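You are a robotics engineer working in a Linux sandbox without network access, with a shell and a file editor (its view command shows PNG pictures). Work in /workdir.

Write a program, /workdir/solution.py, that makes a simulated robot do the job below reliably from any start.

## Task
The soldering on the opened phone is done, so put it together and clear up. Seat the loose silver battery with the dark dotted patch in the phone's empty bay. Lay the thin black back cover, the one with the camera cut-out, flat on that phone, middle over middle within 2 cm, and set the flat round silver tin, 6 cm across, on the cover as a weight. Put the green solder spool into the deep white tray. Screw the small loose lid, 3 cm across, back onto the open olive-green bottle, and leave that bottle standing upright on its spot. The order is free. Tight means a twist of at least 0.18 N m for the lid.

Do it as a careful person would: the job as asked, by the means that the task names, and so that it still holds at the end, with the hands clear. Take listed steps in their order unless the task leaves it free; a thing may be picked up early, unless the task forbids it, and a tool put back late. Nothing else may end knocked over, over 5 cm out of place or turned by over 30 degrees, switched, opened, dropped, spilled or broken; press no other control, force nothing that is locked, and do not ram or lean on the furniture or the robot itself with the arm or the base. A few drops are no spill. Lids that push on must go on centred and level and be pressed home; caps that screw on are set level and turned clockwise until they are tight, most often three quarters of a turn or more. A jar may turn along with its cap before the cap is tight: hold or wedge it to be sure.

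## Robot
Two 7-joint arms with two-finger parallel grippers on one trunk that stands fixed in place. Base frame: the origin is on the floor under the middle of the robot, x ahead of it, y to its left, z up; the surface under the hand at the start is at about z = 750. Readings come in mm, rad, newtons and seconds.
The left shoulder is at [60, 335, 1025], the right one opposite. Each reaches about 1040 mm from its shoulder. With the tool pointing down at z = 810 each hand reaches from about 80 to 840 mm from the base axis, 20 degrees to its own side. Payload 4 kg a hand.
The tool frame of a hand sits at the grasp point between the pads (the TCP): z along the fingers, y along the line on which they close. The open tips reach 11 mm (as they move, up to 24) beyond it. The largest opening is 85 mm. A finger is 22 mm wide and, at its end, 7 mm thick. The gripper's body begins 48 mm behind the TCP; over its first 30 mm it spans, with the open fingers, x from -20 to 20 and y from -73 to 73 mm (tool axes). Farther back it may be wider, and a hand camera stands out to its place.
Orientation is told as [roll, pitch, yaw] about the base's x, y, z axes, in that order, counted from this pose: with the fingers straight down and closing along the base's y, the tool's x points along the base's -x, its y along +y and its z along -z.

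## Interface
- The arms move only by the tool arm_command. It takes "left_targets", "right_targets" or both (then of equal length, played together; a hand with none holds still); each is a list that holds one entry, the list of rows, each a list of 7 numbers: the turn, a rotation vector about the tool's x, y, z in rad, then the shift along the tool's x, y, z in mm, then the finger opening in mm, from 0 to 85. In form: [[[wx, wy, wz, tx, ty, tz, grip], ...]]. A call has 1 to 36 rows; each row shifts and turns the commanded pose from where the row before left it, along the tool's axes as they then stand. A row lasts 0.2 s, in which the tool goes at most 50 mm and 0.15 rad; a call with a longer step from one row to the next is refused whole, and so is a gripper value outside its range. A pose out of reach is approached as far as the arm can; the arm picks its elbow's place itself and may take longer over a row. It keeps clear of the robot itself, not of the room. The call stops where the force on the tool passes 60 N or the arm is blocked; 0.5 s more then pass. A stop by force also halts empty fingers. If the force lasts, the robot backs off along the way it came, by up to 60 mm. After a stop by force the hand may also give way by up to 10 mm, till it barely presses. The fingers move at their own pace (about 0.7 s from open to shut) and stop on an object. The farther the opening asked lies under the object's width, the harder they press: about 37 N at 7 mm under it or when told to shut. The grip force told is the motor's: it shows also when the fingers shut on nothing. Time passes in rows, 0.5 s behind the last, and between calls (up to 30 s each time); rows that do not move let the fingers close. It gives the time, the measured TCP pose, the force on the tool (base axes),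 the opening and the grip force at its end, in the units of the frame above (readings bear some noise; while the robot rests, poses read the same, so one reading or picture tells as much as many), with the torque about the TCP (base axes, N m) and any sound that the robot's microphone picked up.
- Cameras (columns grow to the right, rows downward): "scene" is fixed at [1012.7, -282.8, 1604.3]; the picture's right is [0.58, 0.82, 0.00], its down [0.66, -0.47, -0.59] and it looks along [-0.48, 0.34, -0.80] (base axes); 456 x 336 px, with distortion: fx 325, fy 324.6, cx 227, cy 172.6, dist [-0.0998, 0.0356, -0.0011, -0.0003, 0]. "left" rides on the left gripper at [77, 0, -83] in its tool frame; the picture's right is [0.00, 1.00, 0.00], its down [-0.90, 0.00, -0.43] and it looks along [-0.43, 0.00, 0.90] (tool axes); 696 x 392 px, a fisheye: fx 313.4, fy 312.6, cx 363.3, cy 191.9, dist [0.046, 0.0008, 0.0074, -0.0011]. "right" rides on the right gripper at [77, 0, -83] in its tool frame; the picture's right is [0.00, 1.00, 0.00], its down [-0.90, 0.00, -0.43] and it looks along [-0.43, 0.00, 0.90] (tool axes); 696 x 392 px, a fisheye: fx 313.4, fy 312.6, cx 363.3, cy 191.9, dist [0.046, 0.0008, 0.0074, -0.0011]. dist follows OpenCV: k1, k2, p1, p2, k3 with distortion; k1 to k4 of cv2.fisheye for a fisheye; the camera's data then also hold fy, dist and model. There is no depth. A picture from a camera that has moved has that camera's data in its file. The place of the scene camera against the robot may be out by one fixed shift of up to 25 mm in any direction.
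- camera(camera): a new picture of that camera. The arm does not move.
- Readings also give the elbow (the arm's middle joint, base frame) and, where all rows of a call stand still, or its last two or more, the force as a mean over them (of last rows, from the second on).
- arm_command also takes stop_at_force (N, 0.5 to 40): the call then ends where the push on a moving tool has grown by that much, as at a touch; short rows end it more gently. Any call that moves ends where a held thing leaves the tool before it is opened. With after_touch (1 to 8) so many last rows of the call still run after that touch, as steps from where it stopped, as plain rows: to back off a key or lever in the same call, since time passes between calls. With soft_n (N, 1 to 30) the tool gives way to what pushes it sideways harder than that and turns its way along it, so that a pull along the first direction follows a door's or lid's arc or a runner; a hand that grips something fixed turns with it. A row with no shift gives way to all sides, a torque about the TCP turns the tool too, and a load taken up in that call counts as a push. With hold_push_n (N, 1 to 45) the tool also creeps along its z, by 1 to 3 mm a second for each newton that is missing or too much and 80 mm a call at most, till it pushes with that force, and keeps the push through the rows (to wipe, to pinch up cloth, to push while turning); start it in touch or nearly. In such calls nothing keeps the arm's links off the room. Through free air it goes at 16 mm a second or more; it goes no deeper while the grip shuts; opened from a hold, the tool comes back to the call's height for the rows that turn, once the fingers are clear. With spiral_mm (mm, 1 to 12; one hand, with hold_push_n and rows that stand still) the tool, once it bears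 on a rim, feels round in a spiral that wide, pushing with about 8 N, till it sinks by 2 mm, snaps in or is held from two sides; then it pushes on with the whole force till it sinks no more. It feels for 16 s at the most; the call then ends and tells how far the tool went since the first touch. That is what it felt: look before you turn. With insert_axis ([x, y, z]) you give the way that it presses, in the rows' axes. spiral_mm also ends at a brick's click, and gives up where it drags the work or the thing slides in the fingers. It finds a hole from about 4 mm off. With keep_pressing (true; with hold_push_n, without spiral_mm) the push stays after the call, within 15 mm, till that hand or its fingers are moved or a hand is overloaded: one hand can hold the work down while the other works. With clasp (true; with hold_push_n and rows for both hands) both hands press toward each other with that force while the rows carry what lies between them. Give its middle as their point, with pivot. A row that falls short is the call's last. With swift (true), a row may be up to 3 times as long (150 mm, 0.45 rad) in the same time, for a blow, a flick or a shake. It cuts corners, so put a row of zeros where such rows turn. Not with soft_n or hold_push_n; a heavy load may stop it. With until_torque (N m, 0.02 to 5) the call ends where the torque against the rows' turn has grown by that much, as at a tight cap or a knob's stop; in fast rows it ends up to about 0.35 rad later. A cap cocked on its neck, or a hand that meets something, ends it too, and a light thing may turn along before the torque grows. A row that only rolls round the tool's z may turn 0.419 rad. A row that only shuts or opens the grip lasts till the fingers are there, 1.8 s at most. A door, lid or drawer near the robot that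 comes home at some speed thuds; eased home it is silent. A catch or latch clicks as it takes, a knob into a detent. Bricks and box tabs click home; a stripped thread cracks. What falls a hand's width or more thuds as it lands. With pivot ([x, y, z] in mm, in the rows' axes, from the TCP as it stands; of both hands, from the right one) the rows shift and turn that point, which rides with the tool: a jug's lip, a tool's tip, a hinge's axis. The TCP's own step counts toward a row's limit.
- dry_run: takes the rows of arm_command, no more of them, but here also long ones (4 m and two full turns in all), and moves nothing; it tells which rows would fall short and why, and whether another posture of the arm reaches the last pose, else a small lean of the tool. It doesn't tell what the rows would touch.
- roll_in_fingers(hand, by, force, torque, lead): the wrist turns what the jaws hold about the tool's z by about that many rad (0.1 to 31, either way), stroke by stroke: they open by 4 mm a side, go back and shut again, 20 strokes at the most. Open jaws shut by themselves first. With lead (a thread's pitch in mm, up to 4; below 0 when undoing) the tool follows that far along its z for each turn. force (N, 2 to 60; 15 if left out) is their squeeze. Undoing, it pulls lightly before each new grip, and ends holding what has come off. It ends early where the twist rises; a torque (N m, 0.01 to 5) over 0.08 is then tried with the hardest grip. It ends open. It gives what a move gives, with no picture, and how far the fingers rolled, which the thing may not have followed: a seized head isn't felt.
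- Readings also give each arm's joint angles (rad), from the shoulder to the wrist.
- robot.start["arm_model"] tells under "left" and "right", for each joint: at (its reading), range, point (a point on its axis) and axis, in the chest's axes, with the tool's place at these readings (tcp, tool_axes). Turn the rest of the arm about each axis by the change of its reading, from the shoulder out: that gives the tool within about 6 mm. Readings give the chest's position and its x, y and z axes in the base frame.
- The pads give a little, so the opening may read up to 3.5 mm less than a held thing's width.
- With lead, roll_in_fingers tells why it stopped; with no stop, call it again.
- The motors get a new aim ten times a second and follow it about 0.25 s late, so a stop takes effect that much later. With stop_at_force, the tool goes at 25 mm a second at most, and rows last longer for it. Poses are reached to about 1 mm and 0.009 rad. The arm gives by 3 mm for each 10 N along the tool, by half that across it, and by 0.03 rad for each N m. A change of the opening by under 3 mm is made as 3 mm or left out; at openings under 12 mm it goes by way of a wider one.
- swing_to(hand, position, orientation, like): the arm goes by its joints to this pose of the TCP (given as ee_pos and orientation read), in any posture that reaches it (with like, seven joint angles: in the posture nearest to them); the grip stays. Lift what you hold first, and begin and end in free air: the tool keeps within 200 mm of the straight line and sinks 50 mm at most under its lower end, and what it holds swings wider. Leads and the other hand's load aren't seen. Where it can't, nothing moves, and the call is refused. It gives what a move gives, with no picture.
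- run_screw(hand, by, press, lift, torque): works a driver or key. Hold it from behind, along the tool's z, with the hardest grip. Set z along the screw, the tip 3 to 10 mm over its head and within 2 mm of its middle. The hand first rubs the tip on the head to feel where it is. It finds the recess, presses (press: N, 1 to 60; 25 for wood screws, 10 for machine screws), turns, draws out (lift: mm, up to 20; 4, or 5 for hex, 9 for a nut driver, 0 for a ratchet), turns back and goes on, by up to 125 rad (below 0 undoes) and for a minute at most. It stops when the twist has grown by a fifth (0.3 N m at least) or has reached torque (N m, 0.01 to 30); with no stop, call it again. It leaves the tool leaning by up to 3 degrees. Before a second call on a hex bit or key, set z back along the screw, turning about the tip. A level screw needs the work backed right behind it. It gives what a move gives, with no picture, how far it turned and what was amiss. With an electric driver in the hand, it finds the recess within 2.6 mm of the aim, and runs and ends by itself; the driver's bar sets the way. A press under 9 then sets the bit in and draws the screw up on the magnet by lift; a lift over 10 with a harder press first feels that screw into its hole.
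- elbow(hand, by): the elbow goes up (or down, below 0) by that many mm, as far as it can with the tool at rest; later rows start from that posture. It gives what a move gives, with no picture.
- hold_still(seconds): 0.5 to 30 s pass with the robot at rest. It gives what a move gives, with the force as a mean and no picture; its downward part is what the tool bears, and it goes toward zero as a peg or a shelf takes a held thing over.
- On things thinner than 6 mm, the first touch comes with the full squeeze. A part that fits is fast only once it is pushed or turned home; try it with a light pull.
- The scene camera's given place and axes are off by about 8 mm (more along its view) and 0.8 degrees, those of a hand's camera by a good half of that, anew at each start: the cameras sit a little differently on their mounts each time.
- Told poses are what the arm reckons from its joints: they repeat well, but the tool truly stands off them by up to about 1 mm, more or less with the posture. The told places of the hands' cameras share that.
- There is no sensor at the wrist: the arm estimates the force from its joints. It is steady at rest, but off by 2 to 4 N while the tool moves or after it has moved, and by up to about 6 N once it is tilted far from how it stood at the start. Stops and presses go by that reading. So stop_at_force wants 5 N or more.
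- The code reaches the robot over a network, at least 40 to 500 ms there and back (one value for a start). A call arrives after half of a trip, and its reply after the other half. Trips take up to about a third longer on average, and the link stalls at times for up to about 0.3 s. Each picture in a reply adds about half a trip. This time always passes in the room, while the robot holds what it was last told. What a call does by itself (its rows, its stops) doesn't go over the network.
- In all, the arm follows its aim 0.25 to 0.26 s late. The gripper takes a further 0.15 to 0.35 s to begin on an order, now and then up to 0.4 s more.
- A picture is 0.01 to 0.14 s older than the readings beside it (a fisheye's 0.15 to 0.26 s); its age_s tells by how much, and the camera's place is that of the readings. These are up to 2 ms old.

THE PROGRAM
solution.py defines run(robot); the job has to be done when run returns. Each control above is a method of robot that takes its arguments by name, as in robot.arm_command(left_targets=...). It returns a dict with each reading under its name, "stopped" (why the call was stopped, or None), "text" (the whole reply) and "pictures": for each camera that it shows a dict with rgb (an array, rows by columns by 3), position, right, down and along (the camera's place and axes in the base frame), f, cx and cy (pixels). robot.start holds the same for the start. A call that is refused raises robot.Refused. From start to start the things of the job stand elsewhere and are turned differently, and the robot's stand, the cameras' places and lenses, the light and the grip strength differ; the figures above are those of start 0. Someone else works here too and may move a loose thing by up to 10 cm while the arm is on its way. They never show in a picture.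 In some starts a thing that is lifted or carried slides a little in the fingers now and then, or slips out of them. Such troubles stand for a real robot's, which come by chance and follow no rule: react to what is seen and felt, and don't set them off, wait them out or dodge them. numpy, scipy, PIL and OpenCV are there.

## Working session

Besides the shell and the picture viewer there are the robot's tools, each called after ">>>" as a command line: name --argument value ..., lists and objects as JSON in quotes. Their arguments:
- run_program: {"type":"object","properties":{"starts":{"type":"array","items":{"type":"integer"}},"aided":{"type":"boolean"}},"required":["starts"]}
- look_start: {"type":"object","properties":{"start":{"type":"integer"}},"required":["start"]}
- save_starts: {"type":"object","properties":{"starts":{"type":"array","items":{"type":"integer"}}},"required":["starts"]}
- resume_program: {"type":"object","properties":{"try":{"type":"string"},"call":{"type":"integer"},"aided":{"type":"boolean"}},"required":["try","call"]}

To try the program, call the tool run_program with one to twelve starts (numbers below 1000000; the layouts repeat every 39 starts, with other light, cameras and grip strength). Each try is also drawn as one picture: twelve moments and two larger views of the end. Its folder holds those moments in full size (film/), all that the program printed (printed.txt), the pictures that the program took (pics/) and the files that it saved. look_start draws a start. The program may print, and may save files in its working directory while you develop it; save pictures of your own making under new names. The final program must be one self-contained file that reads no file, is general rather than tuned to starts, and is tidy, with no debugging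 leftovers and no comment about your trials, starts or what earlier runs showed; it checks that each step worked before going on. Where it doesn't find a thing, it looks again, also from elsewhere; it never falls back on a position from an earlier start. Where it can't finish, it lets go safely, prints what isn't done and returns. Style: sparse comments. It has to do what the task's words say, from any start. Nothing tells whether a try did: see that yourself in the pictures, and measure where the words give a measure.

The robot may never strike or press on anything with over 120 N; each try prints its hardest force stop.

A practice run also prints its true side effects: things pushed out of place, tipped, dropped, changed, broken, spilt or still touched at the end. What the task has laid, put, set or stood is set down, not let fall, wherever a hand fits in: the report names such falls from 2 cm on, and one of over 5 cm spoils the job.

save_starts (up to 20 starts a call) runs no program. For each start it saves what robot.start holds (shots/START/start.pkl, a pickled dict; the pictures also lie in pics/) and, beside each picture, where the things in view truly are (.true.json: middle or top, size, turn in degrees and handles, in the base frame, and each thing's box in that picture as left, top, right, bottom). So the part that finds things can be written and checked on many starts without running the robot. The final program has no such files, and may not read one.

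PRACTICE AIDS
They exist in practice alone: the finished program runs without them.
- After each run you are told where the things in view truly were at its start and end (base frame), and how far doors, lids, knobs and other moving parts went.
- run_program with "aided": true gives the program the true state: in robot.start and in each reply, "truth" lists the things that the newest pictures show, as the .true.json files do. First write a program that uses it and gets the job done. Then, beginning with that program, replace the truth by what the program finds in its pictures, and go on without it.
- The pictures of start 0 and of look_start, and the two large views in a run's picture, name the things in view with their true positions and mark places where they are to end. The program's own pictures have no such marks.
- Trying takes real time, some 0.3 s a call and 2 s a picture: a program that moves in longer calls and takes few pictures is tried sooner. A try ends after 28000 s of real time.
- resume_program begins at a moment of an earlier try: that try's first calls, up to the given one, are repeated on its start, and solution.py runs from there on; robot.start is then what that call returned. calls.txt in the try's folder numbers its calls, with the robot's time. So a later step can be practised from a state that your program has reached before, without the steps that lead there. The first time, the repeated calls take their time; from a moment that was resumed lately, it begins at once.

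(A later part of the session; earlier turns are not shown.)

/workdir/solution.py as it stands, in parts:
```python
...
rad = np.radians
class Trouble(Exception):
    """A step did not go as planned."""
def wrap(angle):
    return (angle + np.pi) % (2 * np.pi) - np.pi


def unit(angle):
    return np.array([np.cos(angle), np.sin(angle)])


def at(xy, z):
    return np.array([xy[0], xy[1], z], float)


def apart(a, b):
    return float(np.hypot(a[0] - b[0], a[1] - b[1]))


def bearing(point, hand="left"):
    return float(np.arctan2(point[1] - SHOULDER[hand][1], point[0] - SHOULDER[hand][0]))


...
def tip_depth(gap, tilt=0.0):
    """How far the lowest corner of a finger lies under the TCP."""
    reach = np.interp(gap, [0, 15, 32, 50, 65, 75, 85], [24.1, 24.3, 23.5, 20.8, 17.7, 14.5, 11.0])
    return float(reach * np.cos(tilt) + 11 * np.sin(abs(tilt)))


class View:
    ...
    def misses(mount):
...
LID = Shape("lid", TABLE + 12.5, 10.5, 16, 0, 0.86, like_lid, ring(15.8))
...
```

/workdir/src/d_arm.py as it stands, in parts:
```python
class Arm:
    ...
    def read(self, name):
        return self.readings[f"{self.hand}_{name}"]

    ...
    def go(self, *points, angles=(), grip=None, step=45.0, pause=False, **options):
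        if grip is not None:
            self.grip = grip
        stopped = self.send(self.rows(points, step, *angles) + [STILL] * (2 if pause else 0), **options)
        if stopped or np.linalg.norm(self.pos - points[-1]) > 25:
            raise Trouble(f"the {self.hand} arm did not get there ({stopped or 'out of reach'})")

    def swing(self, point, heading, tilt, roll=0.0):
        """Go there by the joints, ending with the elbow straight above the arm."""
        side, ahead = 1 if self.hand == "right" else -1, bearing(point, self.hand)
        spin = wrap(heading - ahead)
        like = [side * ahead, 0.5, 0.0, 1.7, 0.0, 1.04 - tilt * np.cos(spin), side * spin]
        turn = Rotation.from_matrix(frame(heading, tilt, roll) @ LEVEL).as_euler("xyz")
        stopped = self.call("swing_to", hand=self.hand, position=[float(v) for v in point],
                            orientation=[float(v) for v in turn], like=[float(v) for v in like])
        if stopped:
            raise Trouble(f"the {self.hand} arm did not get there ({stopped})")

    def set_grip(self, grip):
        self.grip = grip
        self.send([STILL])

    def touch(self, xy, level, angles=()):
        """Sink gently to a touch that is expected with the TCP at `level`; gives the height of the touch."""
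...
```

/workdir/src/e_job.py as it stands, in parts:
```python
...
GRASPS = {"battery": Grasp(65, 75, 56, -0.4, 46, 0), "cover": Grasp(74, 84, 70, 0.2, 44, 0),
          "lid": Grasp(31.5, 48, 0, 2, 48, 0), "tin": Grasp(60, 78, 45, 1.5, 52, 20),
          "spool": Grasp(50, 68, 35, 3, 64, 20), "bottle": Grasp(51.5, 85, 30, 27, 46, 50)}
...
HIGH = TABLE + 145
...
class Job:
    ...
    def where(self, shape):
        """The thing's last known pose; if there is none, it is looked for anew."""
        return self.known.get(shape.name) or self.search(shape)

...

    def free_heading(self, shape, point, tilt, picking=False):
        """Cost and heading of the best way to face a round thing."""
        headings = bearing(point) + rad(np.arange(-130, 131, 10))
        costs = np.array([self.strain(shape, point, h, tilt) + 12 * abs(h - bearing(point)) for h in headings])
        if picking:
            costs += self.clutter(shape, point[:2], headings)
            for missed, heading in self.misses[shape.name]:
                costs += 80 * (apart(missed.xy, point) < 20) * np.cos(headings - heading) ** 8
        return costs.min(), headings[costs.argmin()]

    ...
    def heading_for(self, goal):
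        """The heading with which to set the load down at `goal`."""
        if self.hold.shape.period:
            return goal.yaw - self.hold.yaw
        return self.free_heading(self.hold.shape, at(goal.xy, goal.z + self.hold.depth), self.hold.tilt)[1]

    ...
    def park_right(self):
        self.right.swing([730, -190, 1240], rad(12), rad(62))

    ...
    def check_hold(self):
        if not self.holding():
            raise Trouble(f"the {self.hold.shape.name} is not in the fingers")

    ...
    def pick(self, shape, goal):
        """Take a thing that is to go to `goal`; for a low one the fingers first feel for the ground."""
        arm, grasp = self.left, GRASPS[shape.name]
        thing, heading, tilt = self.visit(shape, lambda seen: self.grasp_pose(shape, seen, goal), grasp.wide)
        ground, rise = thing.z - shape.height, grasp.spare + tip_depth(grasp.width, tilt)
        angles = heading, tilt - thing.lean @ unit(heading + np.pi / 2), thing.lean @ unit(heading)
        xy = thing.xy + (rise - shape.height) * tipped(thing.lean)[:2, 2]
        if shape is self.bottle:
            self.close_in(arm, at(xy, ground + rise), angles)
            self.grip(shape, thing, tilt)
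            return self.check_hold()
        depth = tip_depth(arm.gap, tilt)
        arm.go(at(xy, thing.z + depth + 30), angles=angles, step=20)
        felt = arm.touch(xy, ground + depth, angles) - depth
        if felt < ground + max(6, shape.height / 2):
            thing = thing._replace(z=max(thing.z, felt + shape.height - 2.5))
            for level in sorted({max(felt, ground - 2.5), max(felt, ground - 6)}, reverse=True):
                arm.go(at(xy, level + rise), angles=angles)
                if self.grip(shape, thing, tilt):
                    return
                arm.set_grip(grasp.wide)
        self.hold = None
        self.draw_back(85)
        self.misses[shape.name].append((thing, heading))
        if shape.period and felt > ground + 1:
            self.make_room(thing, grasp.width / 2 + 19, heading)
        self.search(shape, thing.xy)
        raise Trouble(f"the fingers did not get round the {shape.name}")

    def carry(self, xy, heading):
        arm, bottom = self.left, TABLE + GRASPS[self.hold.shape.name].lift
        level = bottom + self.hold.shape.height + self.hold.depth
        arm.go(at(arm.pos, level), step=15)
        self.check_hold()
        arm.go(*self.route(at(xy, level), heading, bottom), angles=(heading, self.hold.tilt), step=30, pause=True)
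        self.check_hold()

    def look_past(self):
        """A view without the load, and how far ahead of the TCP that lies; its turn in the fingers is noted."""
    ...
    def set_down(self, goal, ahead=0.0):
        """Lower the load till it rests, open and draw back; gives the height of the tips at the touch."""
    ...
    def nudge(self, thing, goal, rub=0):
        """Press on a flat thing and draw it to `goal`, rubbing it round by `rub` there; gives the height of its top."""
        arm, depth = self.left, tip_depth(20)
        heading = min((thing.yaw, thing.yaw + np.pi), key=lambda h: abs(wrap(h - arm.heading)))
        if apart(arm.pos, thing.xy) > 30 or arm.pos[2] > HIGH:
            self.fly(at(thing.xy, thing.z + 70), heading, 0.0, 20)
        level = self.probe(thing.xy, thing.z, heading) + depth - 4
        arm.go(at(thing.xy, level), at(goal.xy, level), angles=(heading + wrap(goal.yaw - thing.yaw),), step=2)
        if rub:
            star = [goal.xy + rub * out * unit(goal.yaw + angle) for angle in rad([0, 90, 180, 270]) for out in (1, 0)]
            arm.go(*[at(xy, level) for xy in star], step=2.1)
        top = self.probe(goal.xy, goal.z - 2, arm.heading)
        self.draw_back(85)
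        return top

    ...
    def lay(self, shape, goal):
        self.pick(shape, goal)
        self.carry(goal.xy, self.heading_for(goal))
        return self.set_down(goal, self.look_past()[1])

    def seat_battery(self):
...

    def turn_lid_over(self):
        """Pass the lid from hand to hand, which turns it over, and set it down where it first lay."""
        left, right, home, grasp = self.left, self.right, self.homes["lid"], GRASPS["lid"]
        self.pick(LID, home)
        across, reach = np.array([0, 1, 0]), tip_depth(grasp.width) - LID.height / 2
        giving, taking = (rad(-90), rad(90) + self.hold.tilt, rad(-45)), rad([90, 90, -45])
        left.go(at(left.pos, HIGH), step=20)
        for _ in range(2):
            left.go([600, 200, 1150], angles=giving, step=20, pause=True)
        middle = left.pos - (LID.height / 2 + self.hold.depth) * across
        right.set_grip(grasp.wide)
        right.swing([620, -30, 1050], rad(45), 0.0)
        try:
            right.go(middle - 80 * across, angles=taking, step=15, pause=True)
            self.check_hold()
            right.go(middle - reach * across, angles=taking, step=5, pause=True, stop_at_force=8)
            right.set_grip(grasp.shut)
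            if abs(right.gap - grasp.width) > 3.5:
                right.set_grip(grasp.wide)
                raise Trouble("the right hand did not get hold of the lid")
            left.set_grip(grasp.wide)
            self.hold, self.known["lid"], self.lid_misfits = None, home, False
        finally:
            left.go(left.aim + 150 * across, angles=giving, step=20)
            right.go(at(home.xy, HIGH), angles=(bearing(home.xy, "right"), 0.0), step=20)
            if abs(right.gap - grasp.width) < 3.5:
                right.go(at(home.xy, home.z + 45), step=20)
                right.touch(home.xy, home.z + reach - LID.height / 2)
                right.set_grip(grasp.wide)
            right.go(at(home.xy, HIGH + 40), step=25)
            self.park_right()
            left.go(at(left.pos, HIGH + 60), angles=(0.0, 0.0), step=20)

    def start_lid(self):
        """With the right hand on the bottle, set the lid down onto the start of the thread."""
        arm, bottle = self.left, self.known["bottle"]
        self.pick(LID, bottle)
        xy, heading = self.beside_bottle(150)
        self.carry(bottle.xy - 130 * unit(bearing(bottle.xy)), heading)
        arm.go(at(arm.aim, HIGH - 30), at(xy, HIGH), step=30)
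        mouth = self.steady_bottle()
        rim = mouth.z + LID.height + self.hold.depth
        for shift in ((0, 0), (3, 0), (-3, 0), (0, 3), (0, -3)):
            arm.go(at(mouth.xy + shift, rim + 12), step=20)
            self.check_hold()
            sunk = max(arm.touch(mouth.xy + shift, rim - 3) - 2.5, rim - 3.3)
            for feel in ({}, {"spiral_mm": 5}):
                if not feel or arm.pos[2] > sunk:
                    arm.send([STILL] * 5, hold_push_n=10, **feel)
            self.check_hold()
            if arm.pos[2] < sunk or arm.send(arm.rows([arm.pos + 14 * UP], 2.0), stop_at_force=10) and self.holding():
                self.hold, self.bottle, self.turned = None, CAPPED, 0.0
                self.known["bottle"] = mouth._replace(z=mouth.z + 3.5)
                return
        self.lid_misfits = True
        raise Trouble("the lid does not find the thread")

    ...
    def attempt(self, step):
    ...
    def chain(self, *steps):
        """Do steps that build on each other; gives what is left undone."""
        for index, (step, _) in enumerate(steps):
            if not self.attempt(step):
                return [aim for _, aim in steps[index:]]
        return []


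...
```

View /workdir/v/a.png

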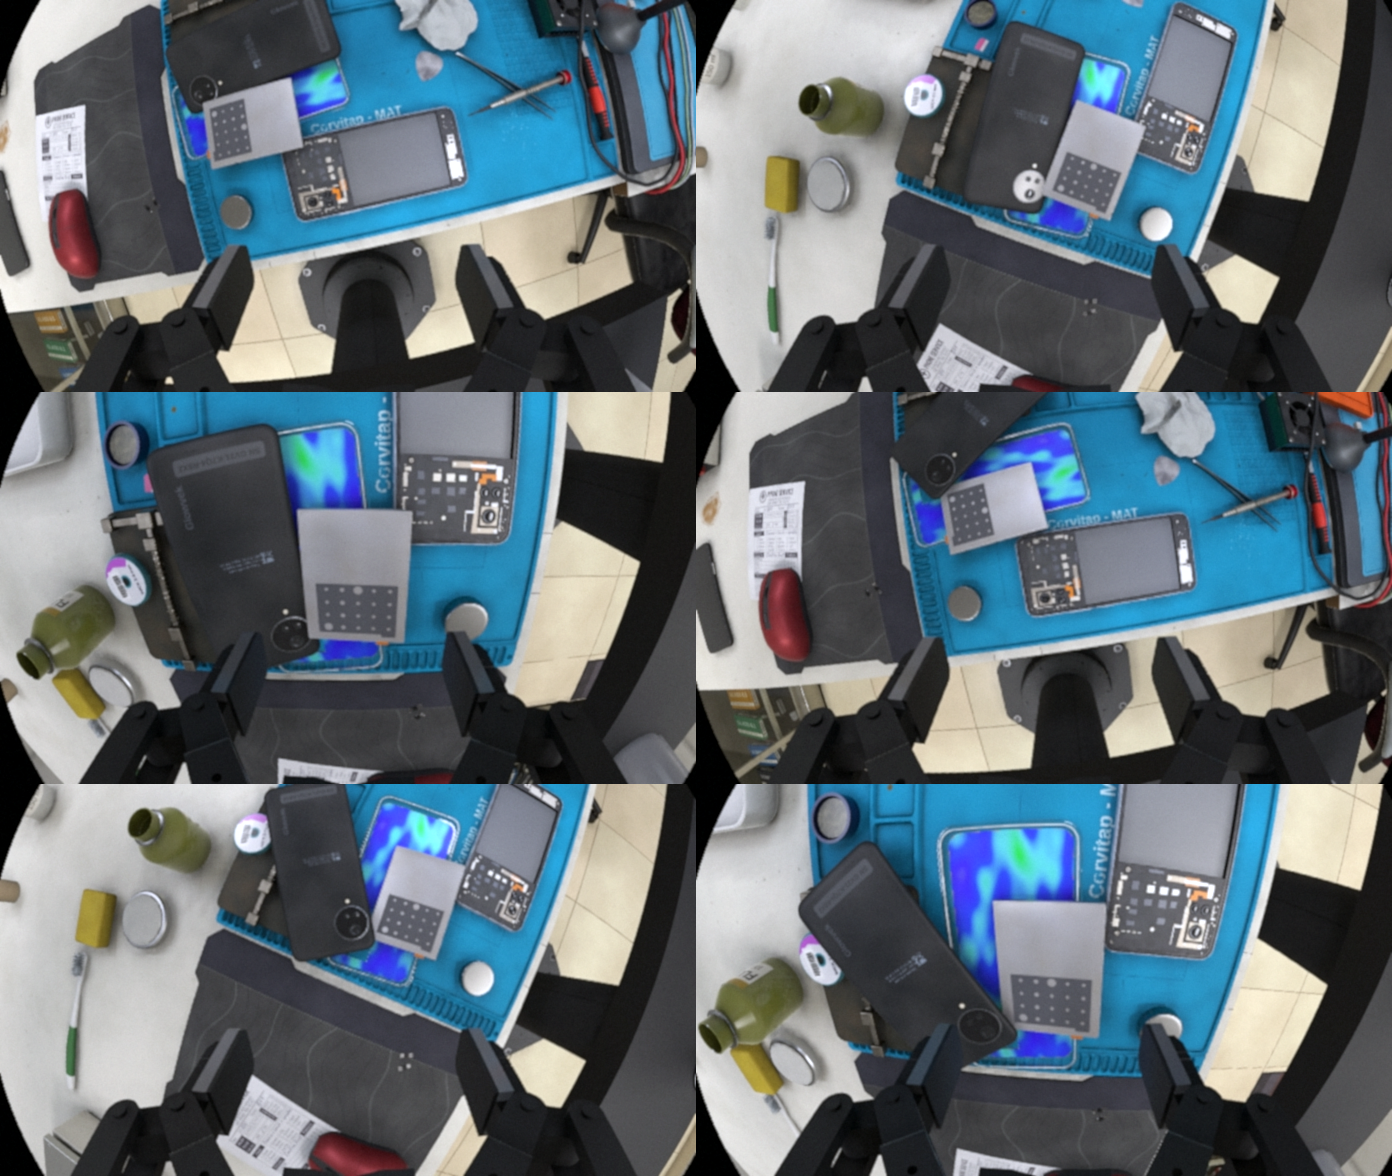

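```bash
cd /workdir; awk '/^==/{name=$0; n=0; print} !/^==/{n++; if(n<=39) print}' tab.txt | awk '/== opened phone/,/== alcohol/' | head -42 | cut -c1-80 | paste - - ; grep -A39 "== back cover" tab.txt | cut -c1-60 | paste - - ; grep -A8 "== computer mouse" tab.txt; grep -h "left the tool" runs/0[23]*/trace.txt | grep -v '!!!!!' | awk '{print $4}' | sort | uniq -c
```

```text
== opened phone	0 [374.0, -37.0, 756.0] [161.0, 74.0, 7.0] -90.0 0 [752.0, 760.0]
1 [374.0, -37.0, 756.0] [161.0, 74.0, 7.0] -90.0 0 [752.0, 760.0]	2 [374.0, 13.0, 756.0] [161.0, 74.0, 7.0] -90.0 0 [752.0, 760.0]
3 [424.0, -37.0, 756.0] [161.0, 74.0, 7.0] -90.0 0 [752.0, 760.0]	4 [424.0, 13.0, 756.0] [161.0, 74.0, 7.0] -90.0 0 [752.0, 760.0]
5 [374.0, -37.0, 756.0] [161.0, 74.0, 7.0] -90.0 0 [752.0, 760.0]	6 [390.0, 30.0, 757.0] [161.0, 74.0, 7.0] 85.0 1 [752.0, 762.0]
7 [424.0, 13.0, 756.0] [161.0, 74.0, 7.0] -90.0 0 [752.0, 760.0]	8 [424.0, -37.0, 756.0] [161.0, 74.0, 7.0] -90.0 0 [752.0, 760.0]
9 [424.0, -87.0, 756.0] [161.0, 74.0, 7.0] -90.0 0 [752.0, 760.0]	10 [374.0, 14.0, 756.0] [161.0, 74.0, 7.0] -90.0 0 [752.0, 760.0]
11 [424.0, -37.0, 756.0] [161.0, 74.0, 7.0] -90.0 0 [752.0, 760.0]	12 [424.0, -37.0, 756.0] [161.0, 74.0, 7.0] -90.0 0 [752.0, 760.0]
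13 [374.0, -36.0, 756.0] [161.0, 74.0, 7.0] -90.0 0 [752.0, 760.0]	14 [424.0, -37.0, 756.0] [161.0, 74.0, 7.0] -90.0 0 [752.0, 760.0]
15 [424.0, -37.0, 756.0] [161.0, 74.0, 7.0] -90.0 0 [752.0, 760.0]	16 [424.0, -36.0, 756.0] [161.0, 74.0, 7.0] -90.0 0 [752.0, 760.0]
17 [424.0, -37.0, 756.0] [161.0, 74.0, 7.0] -90.0 0 [752.0, 760.0]	18 [424.0, -37.0, 756.0] [161.0, 74.0, 7.0] -90.0 0 [752.0, 760.0]
19 [424.0, -36.0, 756.0] [161.0, 74.0, 7.0] -90.0 0 [752.0, 760.0]	20 [424.0, -36.0, 756.0] [161.0, 74.0, 7.0] -90.0 0 [752.0, 760.0]
21 [474.0, -37.0, 756.0] [161.0, 74.0, 7.0] -90.0 0 [752.0, 760.0]	22 [374.0, -37.0, 756.0] [161.0, 74.0, 7.0] -90.0 0 [752.0, 760.0]
23 [374.0, 13.0, 756.0] [161.0, 74.0, 7.0] -90.0 0 [752.0, 760.0]	24 [474.0, -37.0, 756.0] [161.0, 74.0, 7.0] -90.0 0 [752.0, 760.0]
25 [474.0, -37.0, 756.0] [161.0, 74.0, 7.0] -90.0 0 [752.0, 760.0]	26 [424.0, 13.0, 756.0] [161.0, 74.0, 7.0] -90.0 0 [752.0, 760.0]
27 [474.0, -86.0, 756.0] [161.0, 74.0, 7.0] -90.0 0 [752.0, 760.0]	28 [424.0, -37.0, 756.0] [161.0, 74.0, 7.0] -90.0 0 [752.0, 760.0]
29 [374.0, -87.0, 756.0] [161.0, 74.0, 7.0] -90.0 0 [752.0, 760.0]	30 [424.0, 13.0, 756.0] [161.0, 74.0, 7.0] -90.0 0 [752.0, 760.0]
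31 [374.0, -86.0, 756.0] [161.0, 74.0, 7.0] -90.0 0 [752.0, 760.0]	32 [424.0, -37.0, 756.0] [161.0, 74.0, 7.0] -90.0 0 [752.0, 760.0]
33 [424.0, -86.0, 756.0] [161.0, 74.0, 7.0] -90.0 0 [752.0, 760.0]	34 [424.0, -37.0, 756.0] [161.0, 74.0, 7.0] -90.0 0 [752.0, 760.0]
35 [424.0, 13.0, 756.0] [161.0, 74.0, 7.0] -90.0 0 [752.0, 760.0]	36 [424.0, -36.0, 756.0] [161.0, 74.0, 7.0] -90.0 0 [752.0, 760.0]
37 [424.0, 13.0, 756.0] [161.0, 74.0, 7.0] -90.0 0 [752.0, 760.0]	38 [424.0, -36.0, 756.0] [161.0, 74.0, 7.0] -90.0 0 [752.0, 760.0]
== alcohol pad tin	
== back cover	0 [500.0, 53.0, 765.0] [161.0, 74.0, 4.0] -85.0 0 [763.0, 76
1 [500.0, 53.0, 765.0] [161.0, 74.0, 4.0] -85.0 0 [763.0, 76	2 [500.0, 103.0, 765.0] [161.0, 74.0, 4.0] -85.0 0 [763.0, 7
3 [550.0, 53.0, 765.0] [161.0, 74.0, 4.0] -85.0 0 [763.0, 76	4 [550.0, 103.0, 765.0] [161.0, 74.0, 4.0] -85.0 0 [763.0, 7
5 [500.0, 53.0, 765.0] [161.0, 74.0, 4.0] -85.0 0 [763.0, 76	6 [550.0, 103.0, 765.0] [161.0, 74.0, 4.0] -85.0 0 [763.0, 7
7 [550.0, 103.0, 765.0] [161.0, 74.0, 4.0] -85.0 0 [763.0, 7	8 [550.0, 53.0, 765.0] [161.0, 74.0, 4.0] -85.0 0 [763.0, 76
9 [550.0, 3.0, 765.0] [161.0, 74.0, 4.0] -85.0 0 [763.0, 767	10 [500.0, 104.0, 765.0] [161.0, 74.0, 4.0] -85.0 0 [763.0, 
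11 [550.0, 53.0, 765.0] [161.0, 74.0, 4.0] -85.0 0 [763.0, 7	12 [550.0, 53.0, 765.0] [161.0, 74.0, 4.0] -85.0 0 [763.0, 7
13 [500.0, 54.0, 765.0] [161.0, 74.0, 4.0] -85.0 0 [763.0, 7	14 [550.0, 53.0, 765.0] [161.0, 74.0, 4.0] -85.0 0 [763.0, 7
15 [550.0, 53.0, 765.0] [161.0, 74.0, 4.0] -85.0 0 [763.0, 7	16 [550.0, 54.0, 765.0] [161.0, 74.0, 4.0] -85.0 0 [763.0, 7
17 [550.0, 53.0, 765.0] [161.0, 74.0, 4.0] -85.0 0 [763.0, 7	18 [550.0, 53.0, 765.0] [161.0, 74.0, 4.0] -85.0 0 [763.0, 7
19 [550.0, 54.0, 765.0] [161.0, 74.0, 4.0] -85.0 0 [763.0, 7	20 [550.0, 54.0, 765.0] [161.0, 74.0, 4.0] -85.0 0 [763.0, 7
21 [600.0, 53.0, 765.0] [161.0, 74.0, 4.0] -85.0 0 [763.0, 7	22 [500.0, 53.0, 765.0] [161.0, 74.0, 4.0] -85.0 0 [763.0, 7
23 [500.0, 103.0, 765.0] [161.0, 74.0, 4.0] -85.0 0 [763.0, 	24 [600.0, 53.0, 765.0] [161.0, 74.0, 4.0] -85.0 0 [763.0, 7
25 [600.0, 53.0, 765.0] [161.0, 74.0, 4.0] -85.0 0 [763.0, 7	26 [550.0, 103.0, 765.0] [161.0, 74.0, 4.0] -85.0 0 [763.0, 
27 [600.0, 4.0, 765.0] [161.0, 74.0, 4.0] -85.0 0 [763.0, 76	28 [550.0, 53.0, 765.0] [161.0, 74.0, 4.0] -85.0 0 [763.0, 7
29 [500.0, 3.0, 765.0] [161.0, 74.0, 4.0] -85.0 0 [763.0, 76	30 [550.0, 103.0, 765.0] [161.0, 74.0, 4.0] -85.0 0 [763.0, 
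31 [500.0, 4.0, 765.0] [161.0, 74.0, 4.0] -85.0 0 [763.0, 76	32 [550.0, 53.0, 765.0] [161.0, 74.0, 4.0] -85.0 0 [763.0, 7
33 [550.0, 4.0, 765.0] [161.0, 74.0, 4.0] -85.0 0 [763.0, 76	34 [550.0, 53.0, 765.0] [161.0, 74.0, 4.0] -85.0 0 [763.0, 7
35 [550.0, 103.0, 765.0] [161.0, 74.0, 4.0] -85.0 0 [763.0, 	36 [550.0, 54.0, 765.0] [161.0, 74.0, 4.0] -85.0 0 [763.0, 7
37 [550.0, 103.0, 765.0] [161.0, 74.0, 4.0] -85.0 0 [763.0, 	38 [550.0, 54.0, 765.0] [161.0, 74.0, 4.0] -85.0 0 [763.0, 7
== computer mouse
4 [426.0, 376.0, 771.0] [62.0, 108.0, 38.0] -91.0 0 [752.0, 790.0]
6 [426.0, 376.0, 771.0] [62.0, 108.0, 38.0] -91.0 0 [752.0, 790.0]
7 [426.0, 376.0, 771.0] [62.0, 108.0, 38.0] -91.0 0 [752.0, 790.0]
8 [426.0, 326.0, 771.0] [62.0, 108.0, 38.0] -91.0 0 [752.0, 790.0]
12 [426.0, 326.0, 771.0] [62.0, 108.0, 38.0] -91.0 0 [752.0, 790.0]
14 [426.0, 326.0, 771.0] [62.0, 108.0, 38.0] -91.0 0 [752.0, 790.0]
15 [426.0, 326.0, 771.0] [62.0, 108.0, 38.0] -91.0 0 [752.0, 790.0]
16 [425.0, 327.0, 771.0] [62.0, 108.0, 38.0] -91.0 0 [752.0, 790.0]
      2 carry<lay<seat_battery
      5 go<carry<carry
      5 go<carry<lay
      3 go<carry<lay_on_phone
      1 go<carry<let_go
      2 go<carry<move_bottle
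      1 go<carry<start_lid
      5 go<carry<weigh_cover
      1 go<release_bottle<let_go
      2 go<start_lid<close_bottle
      1 go<steady_bottle<_real_run
      1 go<steady_bottle<start_lid
```

```bash
cd /workdir; cp -r src src_031; python - <<'E'
import re
p='src/e_job.py'; s=open(p).read()
def rep(a,b):
    global s
    assert s.count(a)==1,(s.count(a),a)
    s=s.replace(a,b)
rep('''        angles = heading, tilt - thing.lean @ unit(heading + np.pi / 2), thing.lean @ unit(heading)
''','''        missed = len(self.misses_at(shape, thing.xy)) if shape.period else 0
        roll = thing.lean @ unit(heading) + (0.0, 0.07, -0.07)[missed % 3]
        angles = heading, tilt - thing.lean @ unit(heading + np.pi / 2), roll
''')
rep('''        if felt < ground + max(6, shape.height / 2):
''','''        blocked = felt > ground + max(6, shape.height / 2)
        if not blocked:
''')
rep('''        if shape.period and felt > ground + 1:
''','''        if shape.period and (blocked or missed > 1):
''')
rep('''            for missed, heading in self.misses[shape.name]:
                costs += 80 * (apart(missed.xy, point) < 20) * np.cos(headings - heading) ** 8
''','''            for heading in self.misses_at(shape, point):
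                costs += 80 * np.cos(headings - heading) ** 8
''')
rep('''    def free_heading(self''','''    def misses_at(self, shape, xy):
        """The headings with which the thing was missed about there."""
        return [heading for thing, heading in self.misses[shape.name] if apart(thing.xy, xy) < 20]

    def free_heading(self''')
rep('''        arm.go(at(thing.xy, level), at(goal.xy, level), angles=(heading + wrap(goal.yaw - thing.yaw),), step=2)
        if rub:
            star = [goal.xy + rub * out * unit(goal.yaw + angle) for angle in rad([0, 90, 180, 270]) for out in (1, 0)]
            arm.go(*[at(xy, level) for xy in star], step=2.1)
''','''        arm.go(at(thing.xy, level), at(goal.xy, level), angles=(heading + wrap(goal.yaw - thing.yaw),), step=2,
               stop_at_force=40)
        if rub:
            star = [goal.xy + rub * out * unit(goal.yaw + angle) for angle in rad([0, 90, 180, 270]) for out in (1, 0)]
            arm.go(*[at(xy, level) for xy in star], step=2.1)
''')
rep('''        self.pick(shape, goal)
        self.carry(goal.xy, self.heading_for(goal))
        return self.set_down(goal, self.look_past()[1])
''','''        """Lay a flat thing on the phone; from afar it comes in lengthwise, clear of what lies beside the phone."""
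        self.pick(shape, goal)
        if apart(self.left.pos, goal.xy) > 240:
            ends = [goal.xy + side * 230 * unit(goal.yaw) for side in (-1, 1)]
            self.carry(min(ends, key=lambda xy: apart(xy, self.left.pos)), self.heading_for(goal))
        self.carry(goal.xy, self.heading_for(goal))
        return self.set_down(goal, self.look_past()[1])
''')
a=s.index('    def turn_lid_over'); b=s.index('    def start_lid')
s=s[:a]+'''    def turn_lid_over(self):
        """Pass the lid from hand to hand, which turns it over, and set it down where it first lay."""
        left, right, home, grasp = self.left, self.right, self.homes["lid"], GRASPS["lid"]
        self.pick(LID, home)
        across, reach = np.array([0, 1, 0]), tip_depth(grasp.width) - LID.height / 2
        giving, taking = (rad(-90), rad(90) + self.hold.tilt, rad(15)), rad([90, 90, 75])
        left.go(at(left.pos, HIGH), step=20)
        for _ in range(2):
            left.go([600, 200, 1150], angles=giving, step=20, pause=True)
        middle = left.pos - (LID.height / 2 + self.hold.depth) * across
        right.set_grip(grasp.wide)
        try:
            right.swing(middle - 100 * across, *taking, like=[0.2, 0.8, -0.1, 1.4, -1.7, 1.3, 0.85])
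            self.check_hold()
            right.go(middle - reach * across, angles=taking, step=5, pause=True, stop_at_force=8)
            right.set_grip(grasp.shut)
            if abs(right.gap - grasp.width) > 3.5:
                right.set_grip(grasp.wide)
                raise Trouble("the right hand did not get hold of the lid")
            left.set_grip(grasp.wide)
            self.hold, self.known["lid"], self.lid_misfits = None, home, False
        finally:
            left.go(left.aim + 150 * across, angles=giving, step=20)
            right.swing(at(home.xy, HIGH + 40), bearing(home.xy, "right"), 0.0)
            if abs(right.gap - grasp.width) < 3.5:
                right.go(at(home.xy, home.z + 45), step=20)
                right.touch(home.xy, home.z + reach - LID.height / 2)
                right.set_grip(grasp.wide)
                right.go(at(home.xy, HIGH + 40), step=25)
            self.park_right()
            left.go(at(left.pos, HIGH + 60), angles=(0.0, 0.0), step=20)

'''+s[b:]
open(p,'w').write(s)
p='src/d_arm.py'; s=open(p).read()
rep('''    def swing(self, point, heading, tilt, roll=0.0):
        """Go there by the joints, ending with the elbow straight above the arm."""''','''    def swing(self, point, heading, tilt, roll=0.0, like=None):
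        """Go there by the joints, ending with the elbow straight above the arm."""''')
rep("like = [side * ahead, 0.5,","like = like or [side * ahead, 0.5,")
open(p,'w').write(s)
E
cat > src/exp.py <<'E'

def _real_run(robot):
    job=Job(robot); job.attempt(job.prepare)
    job.homes['lid']=job.where(LID)
    job.attempt(job.turn_lid_over); job.attempt(job.turn_lid_over)
    print(job.chain((job.stow_spool,'spool')))
    print(job.chain((job.seat_battery,'battery')))
E
sh mk.sh; cat src/exp.py >> solution.py
```

```text
1232 ../final.py
```

>>> run_program --starts '[29,27,6,23]' --aided true

```text
start 29: the program ran to its end; ended at 249 s after 117 calls; force stops 0; side effects: none; picture: runs/032_start29/film.png
truly, at the start (base frame, mm): phone battery middle [550.0, 180.0, 754.0], turned -90.0 degrees; phone battery bay top [374.0, -105.0, 755.0], turned -90.0 degrees; back cover middle [500.0, 3.0, 765.0], turned -85.0 degrees; opened phone middle [374.0, -87.0, 756.0], turned -90.0 degrees; alcohol pad tin middle [710.0, -72.0, 757.0], turned -99.0 degrees; solder spool middle [463.0, 143.0, 765.0], turned 2.0 degrees; white tray top [696.0, -236.0, 753.0], turned 85.0 degrees; flux bottle middle [800.0, -27.0, 791.0], turned -53.0 degrees; gooseneck lamp middle [461.0, -381.0, 947.0], turned -90.0 degrees; fan rotor middle [493.0, -308.0, 782.0], turned to 0.0 degrees (shut 0.0, open 360.0); lamp switch middle [484.0, -381.0, 800.0], slid to -0.0 (shut 0.0, open 6.0); small cooling fan middle [501.0, -307.0, 770.0], turned -91.0 degrees; cap of the white glue tube middle [552.0, -278.0, 767.0], turned -150.0 degrees; screwdriver swivel cap middle [421.0, -294.0, 760.0], turned to -7.6 degrees (shut 0.0, open 360.0); precision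 screwdriver middle [409.0, -233.0, 762.0], turned 15.0 degrees; tweezers leg middle [428.0, -225.0, 755.0], turned to -0.0 degrees (shut 0.0, open 4.0)
truly, at the end (base frame, mm): phone battery middle [374.0, -104.0, 757.0], turned -90.0 degrees; phone battery bay top [374.0, -105.0, 755.0], turned -90.0 degrees; back cover middle [500.0, 3.0, 765.0], turned -85.0 degrees; opened phone middle [374.0, -87.0, 756.0], turned -90.0 degrees; alcohol pad tin middle [710.0, -72.0, 757.0], turned -99.0 degrees; solder spool middle [694.0, -235.0, 767.0], turned 46.0 degrees; white tray top [696.0, -236.0, 753.0], turned 85.0 degrees; flux bottle middle [800.0, -27.0, 791.0], turned -53.0 degrees; opening pick middle [451.0, -154.0, 753.0], turned -123.0 degrees; silicone repair mat middle [457.0, -127.0, 753.0], turned -90.0 degrees; tweezers middle [420.0, -228.0, 755.0], turned -130.0 degrees; tweezers leg middle [428.0, -225.0, 755.0], turned to -0.0 degrees (shut 0.0, open 4.0); sim card holder middle [448.0, 15.0, 755.0], turned -85.0 degrees; phone case middle [462.0, 6.0, 758.0], turned -85.0 degrees; crumpled tissue middle [504.0, -172.0, 763.0]; precision screwdriver middle [409.0, -233.0, 762.0], turned 15.0 degrees
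truly, parts that move: fan rotor turns from 0 (shut) to 360 (open) degrees: 0 at the start, 0 to 0 on the way, 0 at the end; lamp switch slides from 0 (shut) to 6 (open) mm: -0 at the start, -0 to -0 on the way, -0 at the end; screwdriver swivel cap turns from 0 (shut) to 360 (open) degrees: -7.6 at the start, -7.6 to -7.6 on the way, -7.6 at the end; tweezers leg turns from 0 (shut) to 4 (open) degrees: -0 at the start, -0 to -0 on the way, -0 at the end; mouse wheel turns from 0 (shut) to 360 (open) degrees: -0 at the start, -0 to -0 on the way, -0 at the end; secondary mouse button turns from 0 (shut) to 2 (open) degrees: -0 at the start, -0 to -0 on the way, -0 at the end; primary mouse button turns from 0 (shut) to 2 (open) degrees: -0 at the start, -0 to -0 on the way, -0 at the end; heating plate switch slides from 0 (shut) to 8 (open) mm: -0 at the start, -0 to -0 on the way, -0 at the end
[]
[]
t 248.5

start 27: the program ran to its end; ended at 346 s after 159 calls; force stops 0; side effects: none; picture: runs/032_start27/film.png
truly, at the start (base frame, mm): phone battery middle [633.0, 170.0, 754.0], turned -14.0 degrees; phone battery bay top [474.0, -105.0, 755.0], turned -90.0 degrees; back cover middle [600.0, 4.0, 765.0], turned -85.0 degrees; opened phone middle [474.0, -86.0, 756.0], turned -90.0 degrees; alcohol pad tin middle [934.0, 200.0, 757.0], turned 109.0 degrees; solder spool middle [522.0, 155.0, 765.0], turned 85.0 degrees; white tray top [834.0, -180.0, 753.0], turned 177.0 degrees; flux bottle middle [831.0, -38.0, 791.0], turned 8.0 degrees; lamp head middle [521.0, -330.0, 1115.0], turned to -0.0 degrees (shut 0.0, open 50.0); gooseneck lamp middle [561.0, -380.0, 947.0], turned -90.0 degrees; secondary mouse button middle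 [505.0, 259.0, 771.0], turned to -0.0 degrees (shut 0.0, open 2.0); computer mouse middle [475.0, 277.0, 771.0], turned -91.0 degrees; precision screwdriver middle [509.0, -233.0, 762.0], turned 15.0 degrees; primary mouse button middle [506.0, 293.0, 771.0], turned to -0.0 degrees (shut 0.0, open 2.0); tweezers middle [520.0, -227.0, 755.0], turned -130.0 degrees; tweezers leg middle [528.0, -225.0, 755.0], turned to -0.0 degrees (shut 0.0, open 4.0)
truly, at the end (base frame, mm): phone battery middle [475.0, -106.0, 757.0], turned -90.0 degrees; phone battery bay top [474.0, -106.0, 755.0], turned -90.0 degrees; back cover middle [600.0, 3.0, 765.0], turned -85.0 degrees; opened phone middle [474.0, -87.0, 756.0], turned -90.0 degrees; alcohol pad tin middle [934.0, 200.0, 757.0], turned 109.0 degrees; solder spool middle [836.0, -180.0, 767.0], turned 106.0 degrees; white tray top [834.0, -180.0, 753.0], turned 177.0 degrees; flux bottle middle [831.0, -38.0, 791.0], turned 8.0 degrees; opening pick middle [551.0, -154.0, 753.0], turned -123.0 degrees; silicone repair mat middle [557.0, -127.0, 753.0], turned -90.0 degrees; tweezers middle [520.0, -227.0, 755.0], turned -130.0 degrees; tweezers leg middle [528.0, -225.0, 755.0], turned to -0.0 degrees (shut 0.0, open 4.0); sim card holder middle [548.0, 15.0, 755.0], turned -84.0 degrees; phone case middle [562.0, 7.0, 758.0], turned -84.0 degrees; crumpled tissue middle [604.0, -172.0, 763.0]; precision screwdriver middle [509.0, -233.0, 762.0], turned 15.0 degrees
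truly, parts that move: lamp head turns from 0 (shut) to 50 (open) degrees: -0 at the start, -0 to -0 on the way, -0 at the end; secondary mouse button turns from 0 (shut) to 2 (open) degrees: -0 at the start, -0 to -0 on the way, -0 at the end; primary mouse button turns from 0 (shut) to 2 (open) degrees: -0 at the start, -0 to -0 on the way, -0 at the end; tweezers leg turns from 0 (shut) to 4 (open) degrees: -0 at the start, -0 to -0 on the way, -0 at the end; mouse wheel turns from 0 (shut) to 360 (open) degrees: -0 at the start, -0 to -0 on the way, -0 at the end; holder jaw slides from 0 (shut) to 35 (open) mm: -0 at the start, -0 to -0 on the way, -0 at the end; heating plate switch slides from 0 (shut) to 8 (open) mm: -0 at the start, -0 to -0 on the way, -0 at the end; heat dial turns from 0 (shut) to 180 (open) degrees: 0 at the start, 0 to 0 on the way, 0 at the end
[]
seat_battery: the left arm did not get there (out of reach)
seat_battery: the left arm did not get there (stopped in row 11 (left hand): the held thing left the tool; the commanded pose is now the measured one)
[]
t 345.9

start 6: the program ran to its end; ended at 371 s after 172 calls; force stops 0; side effects: none; picture: runs/032_start6/film.png
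truly, at the start (base frame, mm): phone battery middle [599.0, 254.0, 754.0], turned -175.0 degrees; phone battery bay top [392.0, 48.0, 756.0], turned 85.0 degrees; back cover middle [550.0, 103.0, 765.0], turned -85.0 degrees; opened phone middle [390.0, 30.0, 757.0], turned 85.0 degrees; alcohol pad tin middle [893.0, 342.0, 757.0], turned 2.0 degrees; solder spool middle [489.0, 284.0, 765.0], turned -93.0 degrees; white tray top [785.0, -75.0, 753.0], turned 67.0 degrees; flux bottle middle [875.0, 223.0, 791.0], turned 73.0 degrees; lamp head middle [471.0, -230.0, 1115.0], turned to -0.0 degrees (shut 0.0, open 50.0); mouse wheel middle [454.0, 376.0, 777.0], turned to -0.0 degrees (shut 0.0, open 360.0); secondary mouse button middle [455.0, 359.0, 771.0], turned to -0.0 degrees (shut 0.0, open 2.0); primary mouse button middle [456.0, 393.0, 771.0], turned to -0.0 degrees (shut 0.0, open 2.0); job sheet middle [514.0, 390.0, 752.0], its own corners [[455.0, 455.0, 750.0], [435.0, 352.0, 752.0], [572.0, 324.0, 752.0], [593.0, 427.0, 752.0]], 100% lying open; mouse pad middle [506.0, 315.0, 751.0], turned -90.0 degrees; computer mouse middle [426.0, 376.0, 771.0], turned -91.0 degrees; connector bracket middle [433.0, 254.0, 753.0], turned -140.0 degrees
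truly, at the end (base frame, mm): phone battery middle [392.0, 49.0, 758.0], turned 85.0 degrees; phone battery bay top [392.0, 48.0, 756.0], turned 85.0 degrees; back cover middle [550.0, 103.0, 765.0], turned -85.0 degrees; opened phone middle [390.0, 30.0, 757.0], turned 85.0 degrees; alcohol pad tin middle [893.0, 342.0, 757.0], turned 2.0 degrees; solder spool middle [785.0, -74.0, 767.0], turned -81.0 degrees; white tray top [785.0, -75.0, 753.0], turned 67.0 degrees; flux bottle middle [875.0, 223.0, 791.0], turned 73.0 degrees; lid middle [410.0, 151.0, 758.0], turned -95.0 degrees; sim card holder middle [498.0, 115.0, 755.0], turned -85.0 degrees; phone case middle [512.0, 106.0, 758.0], turned -85.0 degrees; opening pick middle [501.0, -54.0, 753.0], turned -123.0 degrees; silicone repair mat middle [507.0, -27.0, 753.0], turned -90.0 degrees; tweezers middle [470.0, -128.0, 755.0], turned -130.0 degrees; tweezers leg middle [478.0, -125.0, 755.0], turned to -0.0 degrees (shut 0.0, open 4.0); crumpled tissue middle [554.0, -72.0, 763.0]
truly, parts that move: lamp head turns from 0 (shut) to 50 (open) degrees: -0 at the start, -0 to -0 on the way, -0 at the end; mouse wheel turns from 0 (shut) to 360 (open) degrees: -0 at the start, -0 to -0 on the way, -0 at the end; secondary mouse button turns from 0 (shut) to 2 (open) degrees: -0 at the start, -0 to -0 on the way, -0 at the end; primary mouse button turns from 0 (shut) to 2 (open) degrees: -0 at the start, -0 to -0 on the way, -0 at the end; tweezers leg turns from 0 (shut) to 4 (open) degrees: -0 at the start, -0 to -0 on the way, -0 at the end; holder jaw slides from 0 (shut) to 35 (open) mm: -0 at the start, -0 to -0 on the way, -0 at the end; heating plate switch slides from 0 (shut) to 8 (open) mm: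 -0 at the start, -0 to -0 on the way, -0 at the end; board edge screw turns from 0 (shut) to 1080 (open) degrees: 0 at the start, 0 to 0 on the way, 0 at the end
[]
seat_battery: the left arm did not get there (stopped in row 5 (left hand): the held thing left the tool; the commanded pose is now the measured one)
seat_battery: the left arm did not get there (stopped in row 5 (left hand): the held thing left the tool; the commanded pose is now the measured one)
[]
t 370.4

start 23: the program ran to its end; ended at 335 s after 131 calls; force stops 0; side effects: none; picture: runs/032_start23/film.png
truly, at the start (base frame, mm): phone battery middle [565.0, 251.0, 754.0], turned -6.0 degrees; phone battery bay top [374.0, -5.0, 755.0], turned -90.0 degrees; back cover middle [500.0, 103.0, 765.0], turned -85.0 degrees; opened phone middle [374.0, 13.0, 756.0], turned -90.0 degrees; alcohol pad tin middle [848.0, 361.0, 757.0], turned 69.0 degrees; solder spool middle [336.0, 277.0, 765.0], turned 17.0 degrees; white tray top [738.0, -87.0, 753.0], turned -64.0 degrees; flux bottle middle [854.0, 138.0, 791.0], turned 12.0 degrees; lamp head middle [421.0, -230.0, 1115.0], turned to -0.0 degrees (shut 0.0, open 50.0); mouse wheel middle [404.0, 376.0, 777.0], turned to -0.0 degrees (shut 0.0, open 360.0); secondary mouse button middle [405.0, 359.0, 771.0], turned to -0.0 degrees (shut 0.0, open 2.0); primary mouse button middle [406.0, 393.0, 771.0], turned to -0.0 degrees (shut 0.0, open 2.0); computer mouse middle [376.0, 376.0, 771.0], turned -91.0 degrees; job sheet middle [464.0, 390.0, 752.0], its own corners [[405.0, 455.0, 750.0], [385.0, 352.0, 752.0], [522.0, 324.0, 752.0], [543.0, 427.0, 752.0]], 100% lying open; mouse pad middle [456.0, 315.0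, 751.0], turned -90.0 degrees; gooseneck lamp middle [461.0, -281.0, 947.0], turned -90.0 degrees
truly, at the end (base frame, mm): phone battery middle [374.0, -5.0, 757.0], turned -90.0 degrees; phone battery bay top [374.0, -5.0, 755.0], turned -90.0 degrees; back cover middle [500.0, 103.0, 765.0], turned -85.0 degrees; opened phone middle [374.0, 13.0, 756.0], turned -90.0 degrees; alcohol pad tin middle [848.0, 361.0, 757.0], turned 69.0 degrees; solder spool middle [738.0, -86.0, 767.0], turned 147.0 degrees; white tray top [738.0, -87.0, 753.0], turned -64.0 degrees; flux bottle middle [854.0, 138.0, 791.0], turned 12.0 degrees; opening pick middle [451.0, -54.0, 753.0], turned -123.0 degrees; silicone repair mat middle [457.0, -27.0, 753.0], turned -90.0 degrees; tweezers middle [420.0, -128.0, 755.0], turned -130.0 degrees; tweezers leg middle [428.0, -125.0, 755.0], turned to -0.0 degrees (shut 0.0, open 4.0); sim card holder middle [448.0, 115.0, 755.0], turned -85.0 degrees; phone case middle [462.0, 106.0, 758.0], turned -85.0 degrees; crumpled tissue middle [504.0, -72.0, 763.0]; precision screwdriver middle [409.0, -133.0, 762.0], turned 15.0 degrees
truly, parts that move: lamp head turns from 0 (shut) to 50 (open) degrees: -0 at the start, -0 to -0 on the way, -0 at the end; mouse wheel turns from 0 (shut) to 360 (open) degrees: -0 at the start, -0 to -0 on the way, -0 at the end; secondary mouse button turns from 0 (shut) to 2 (open) degrees: -0 at the start, -0 to -0 on the way, -0 at the end; primary mouse button turns from 0 (shut) to 2 (open) degrees: -0 at the start, -0 to -0 on the way, -0 at the end; heating plate switch slides from 0 (shut) to 8 (open) mm: -0 at the start, -0 to -0 on the way, -0 at the end; holder jaw slides from 0 (shut) to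 35 (open) mm: -0 at the start, -0 to -0 on the way, -0 at the end; tweezers leg turns from 0 (shut) to 4 (open) degrees: -0 at the start, -0 to -0 on the way, -0 at the end; focus knob turns from -150 (shut) to 150 (open) degrees: -0.7 at the start, -0.7 to -0.7 on the way, -0.7 at the end
[]
[]
t 333.9
```

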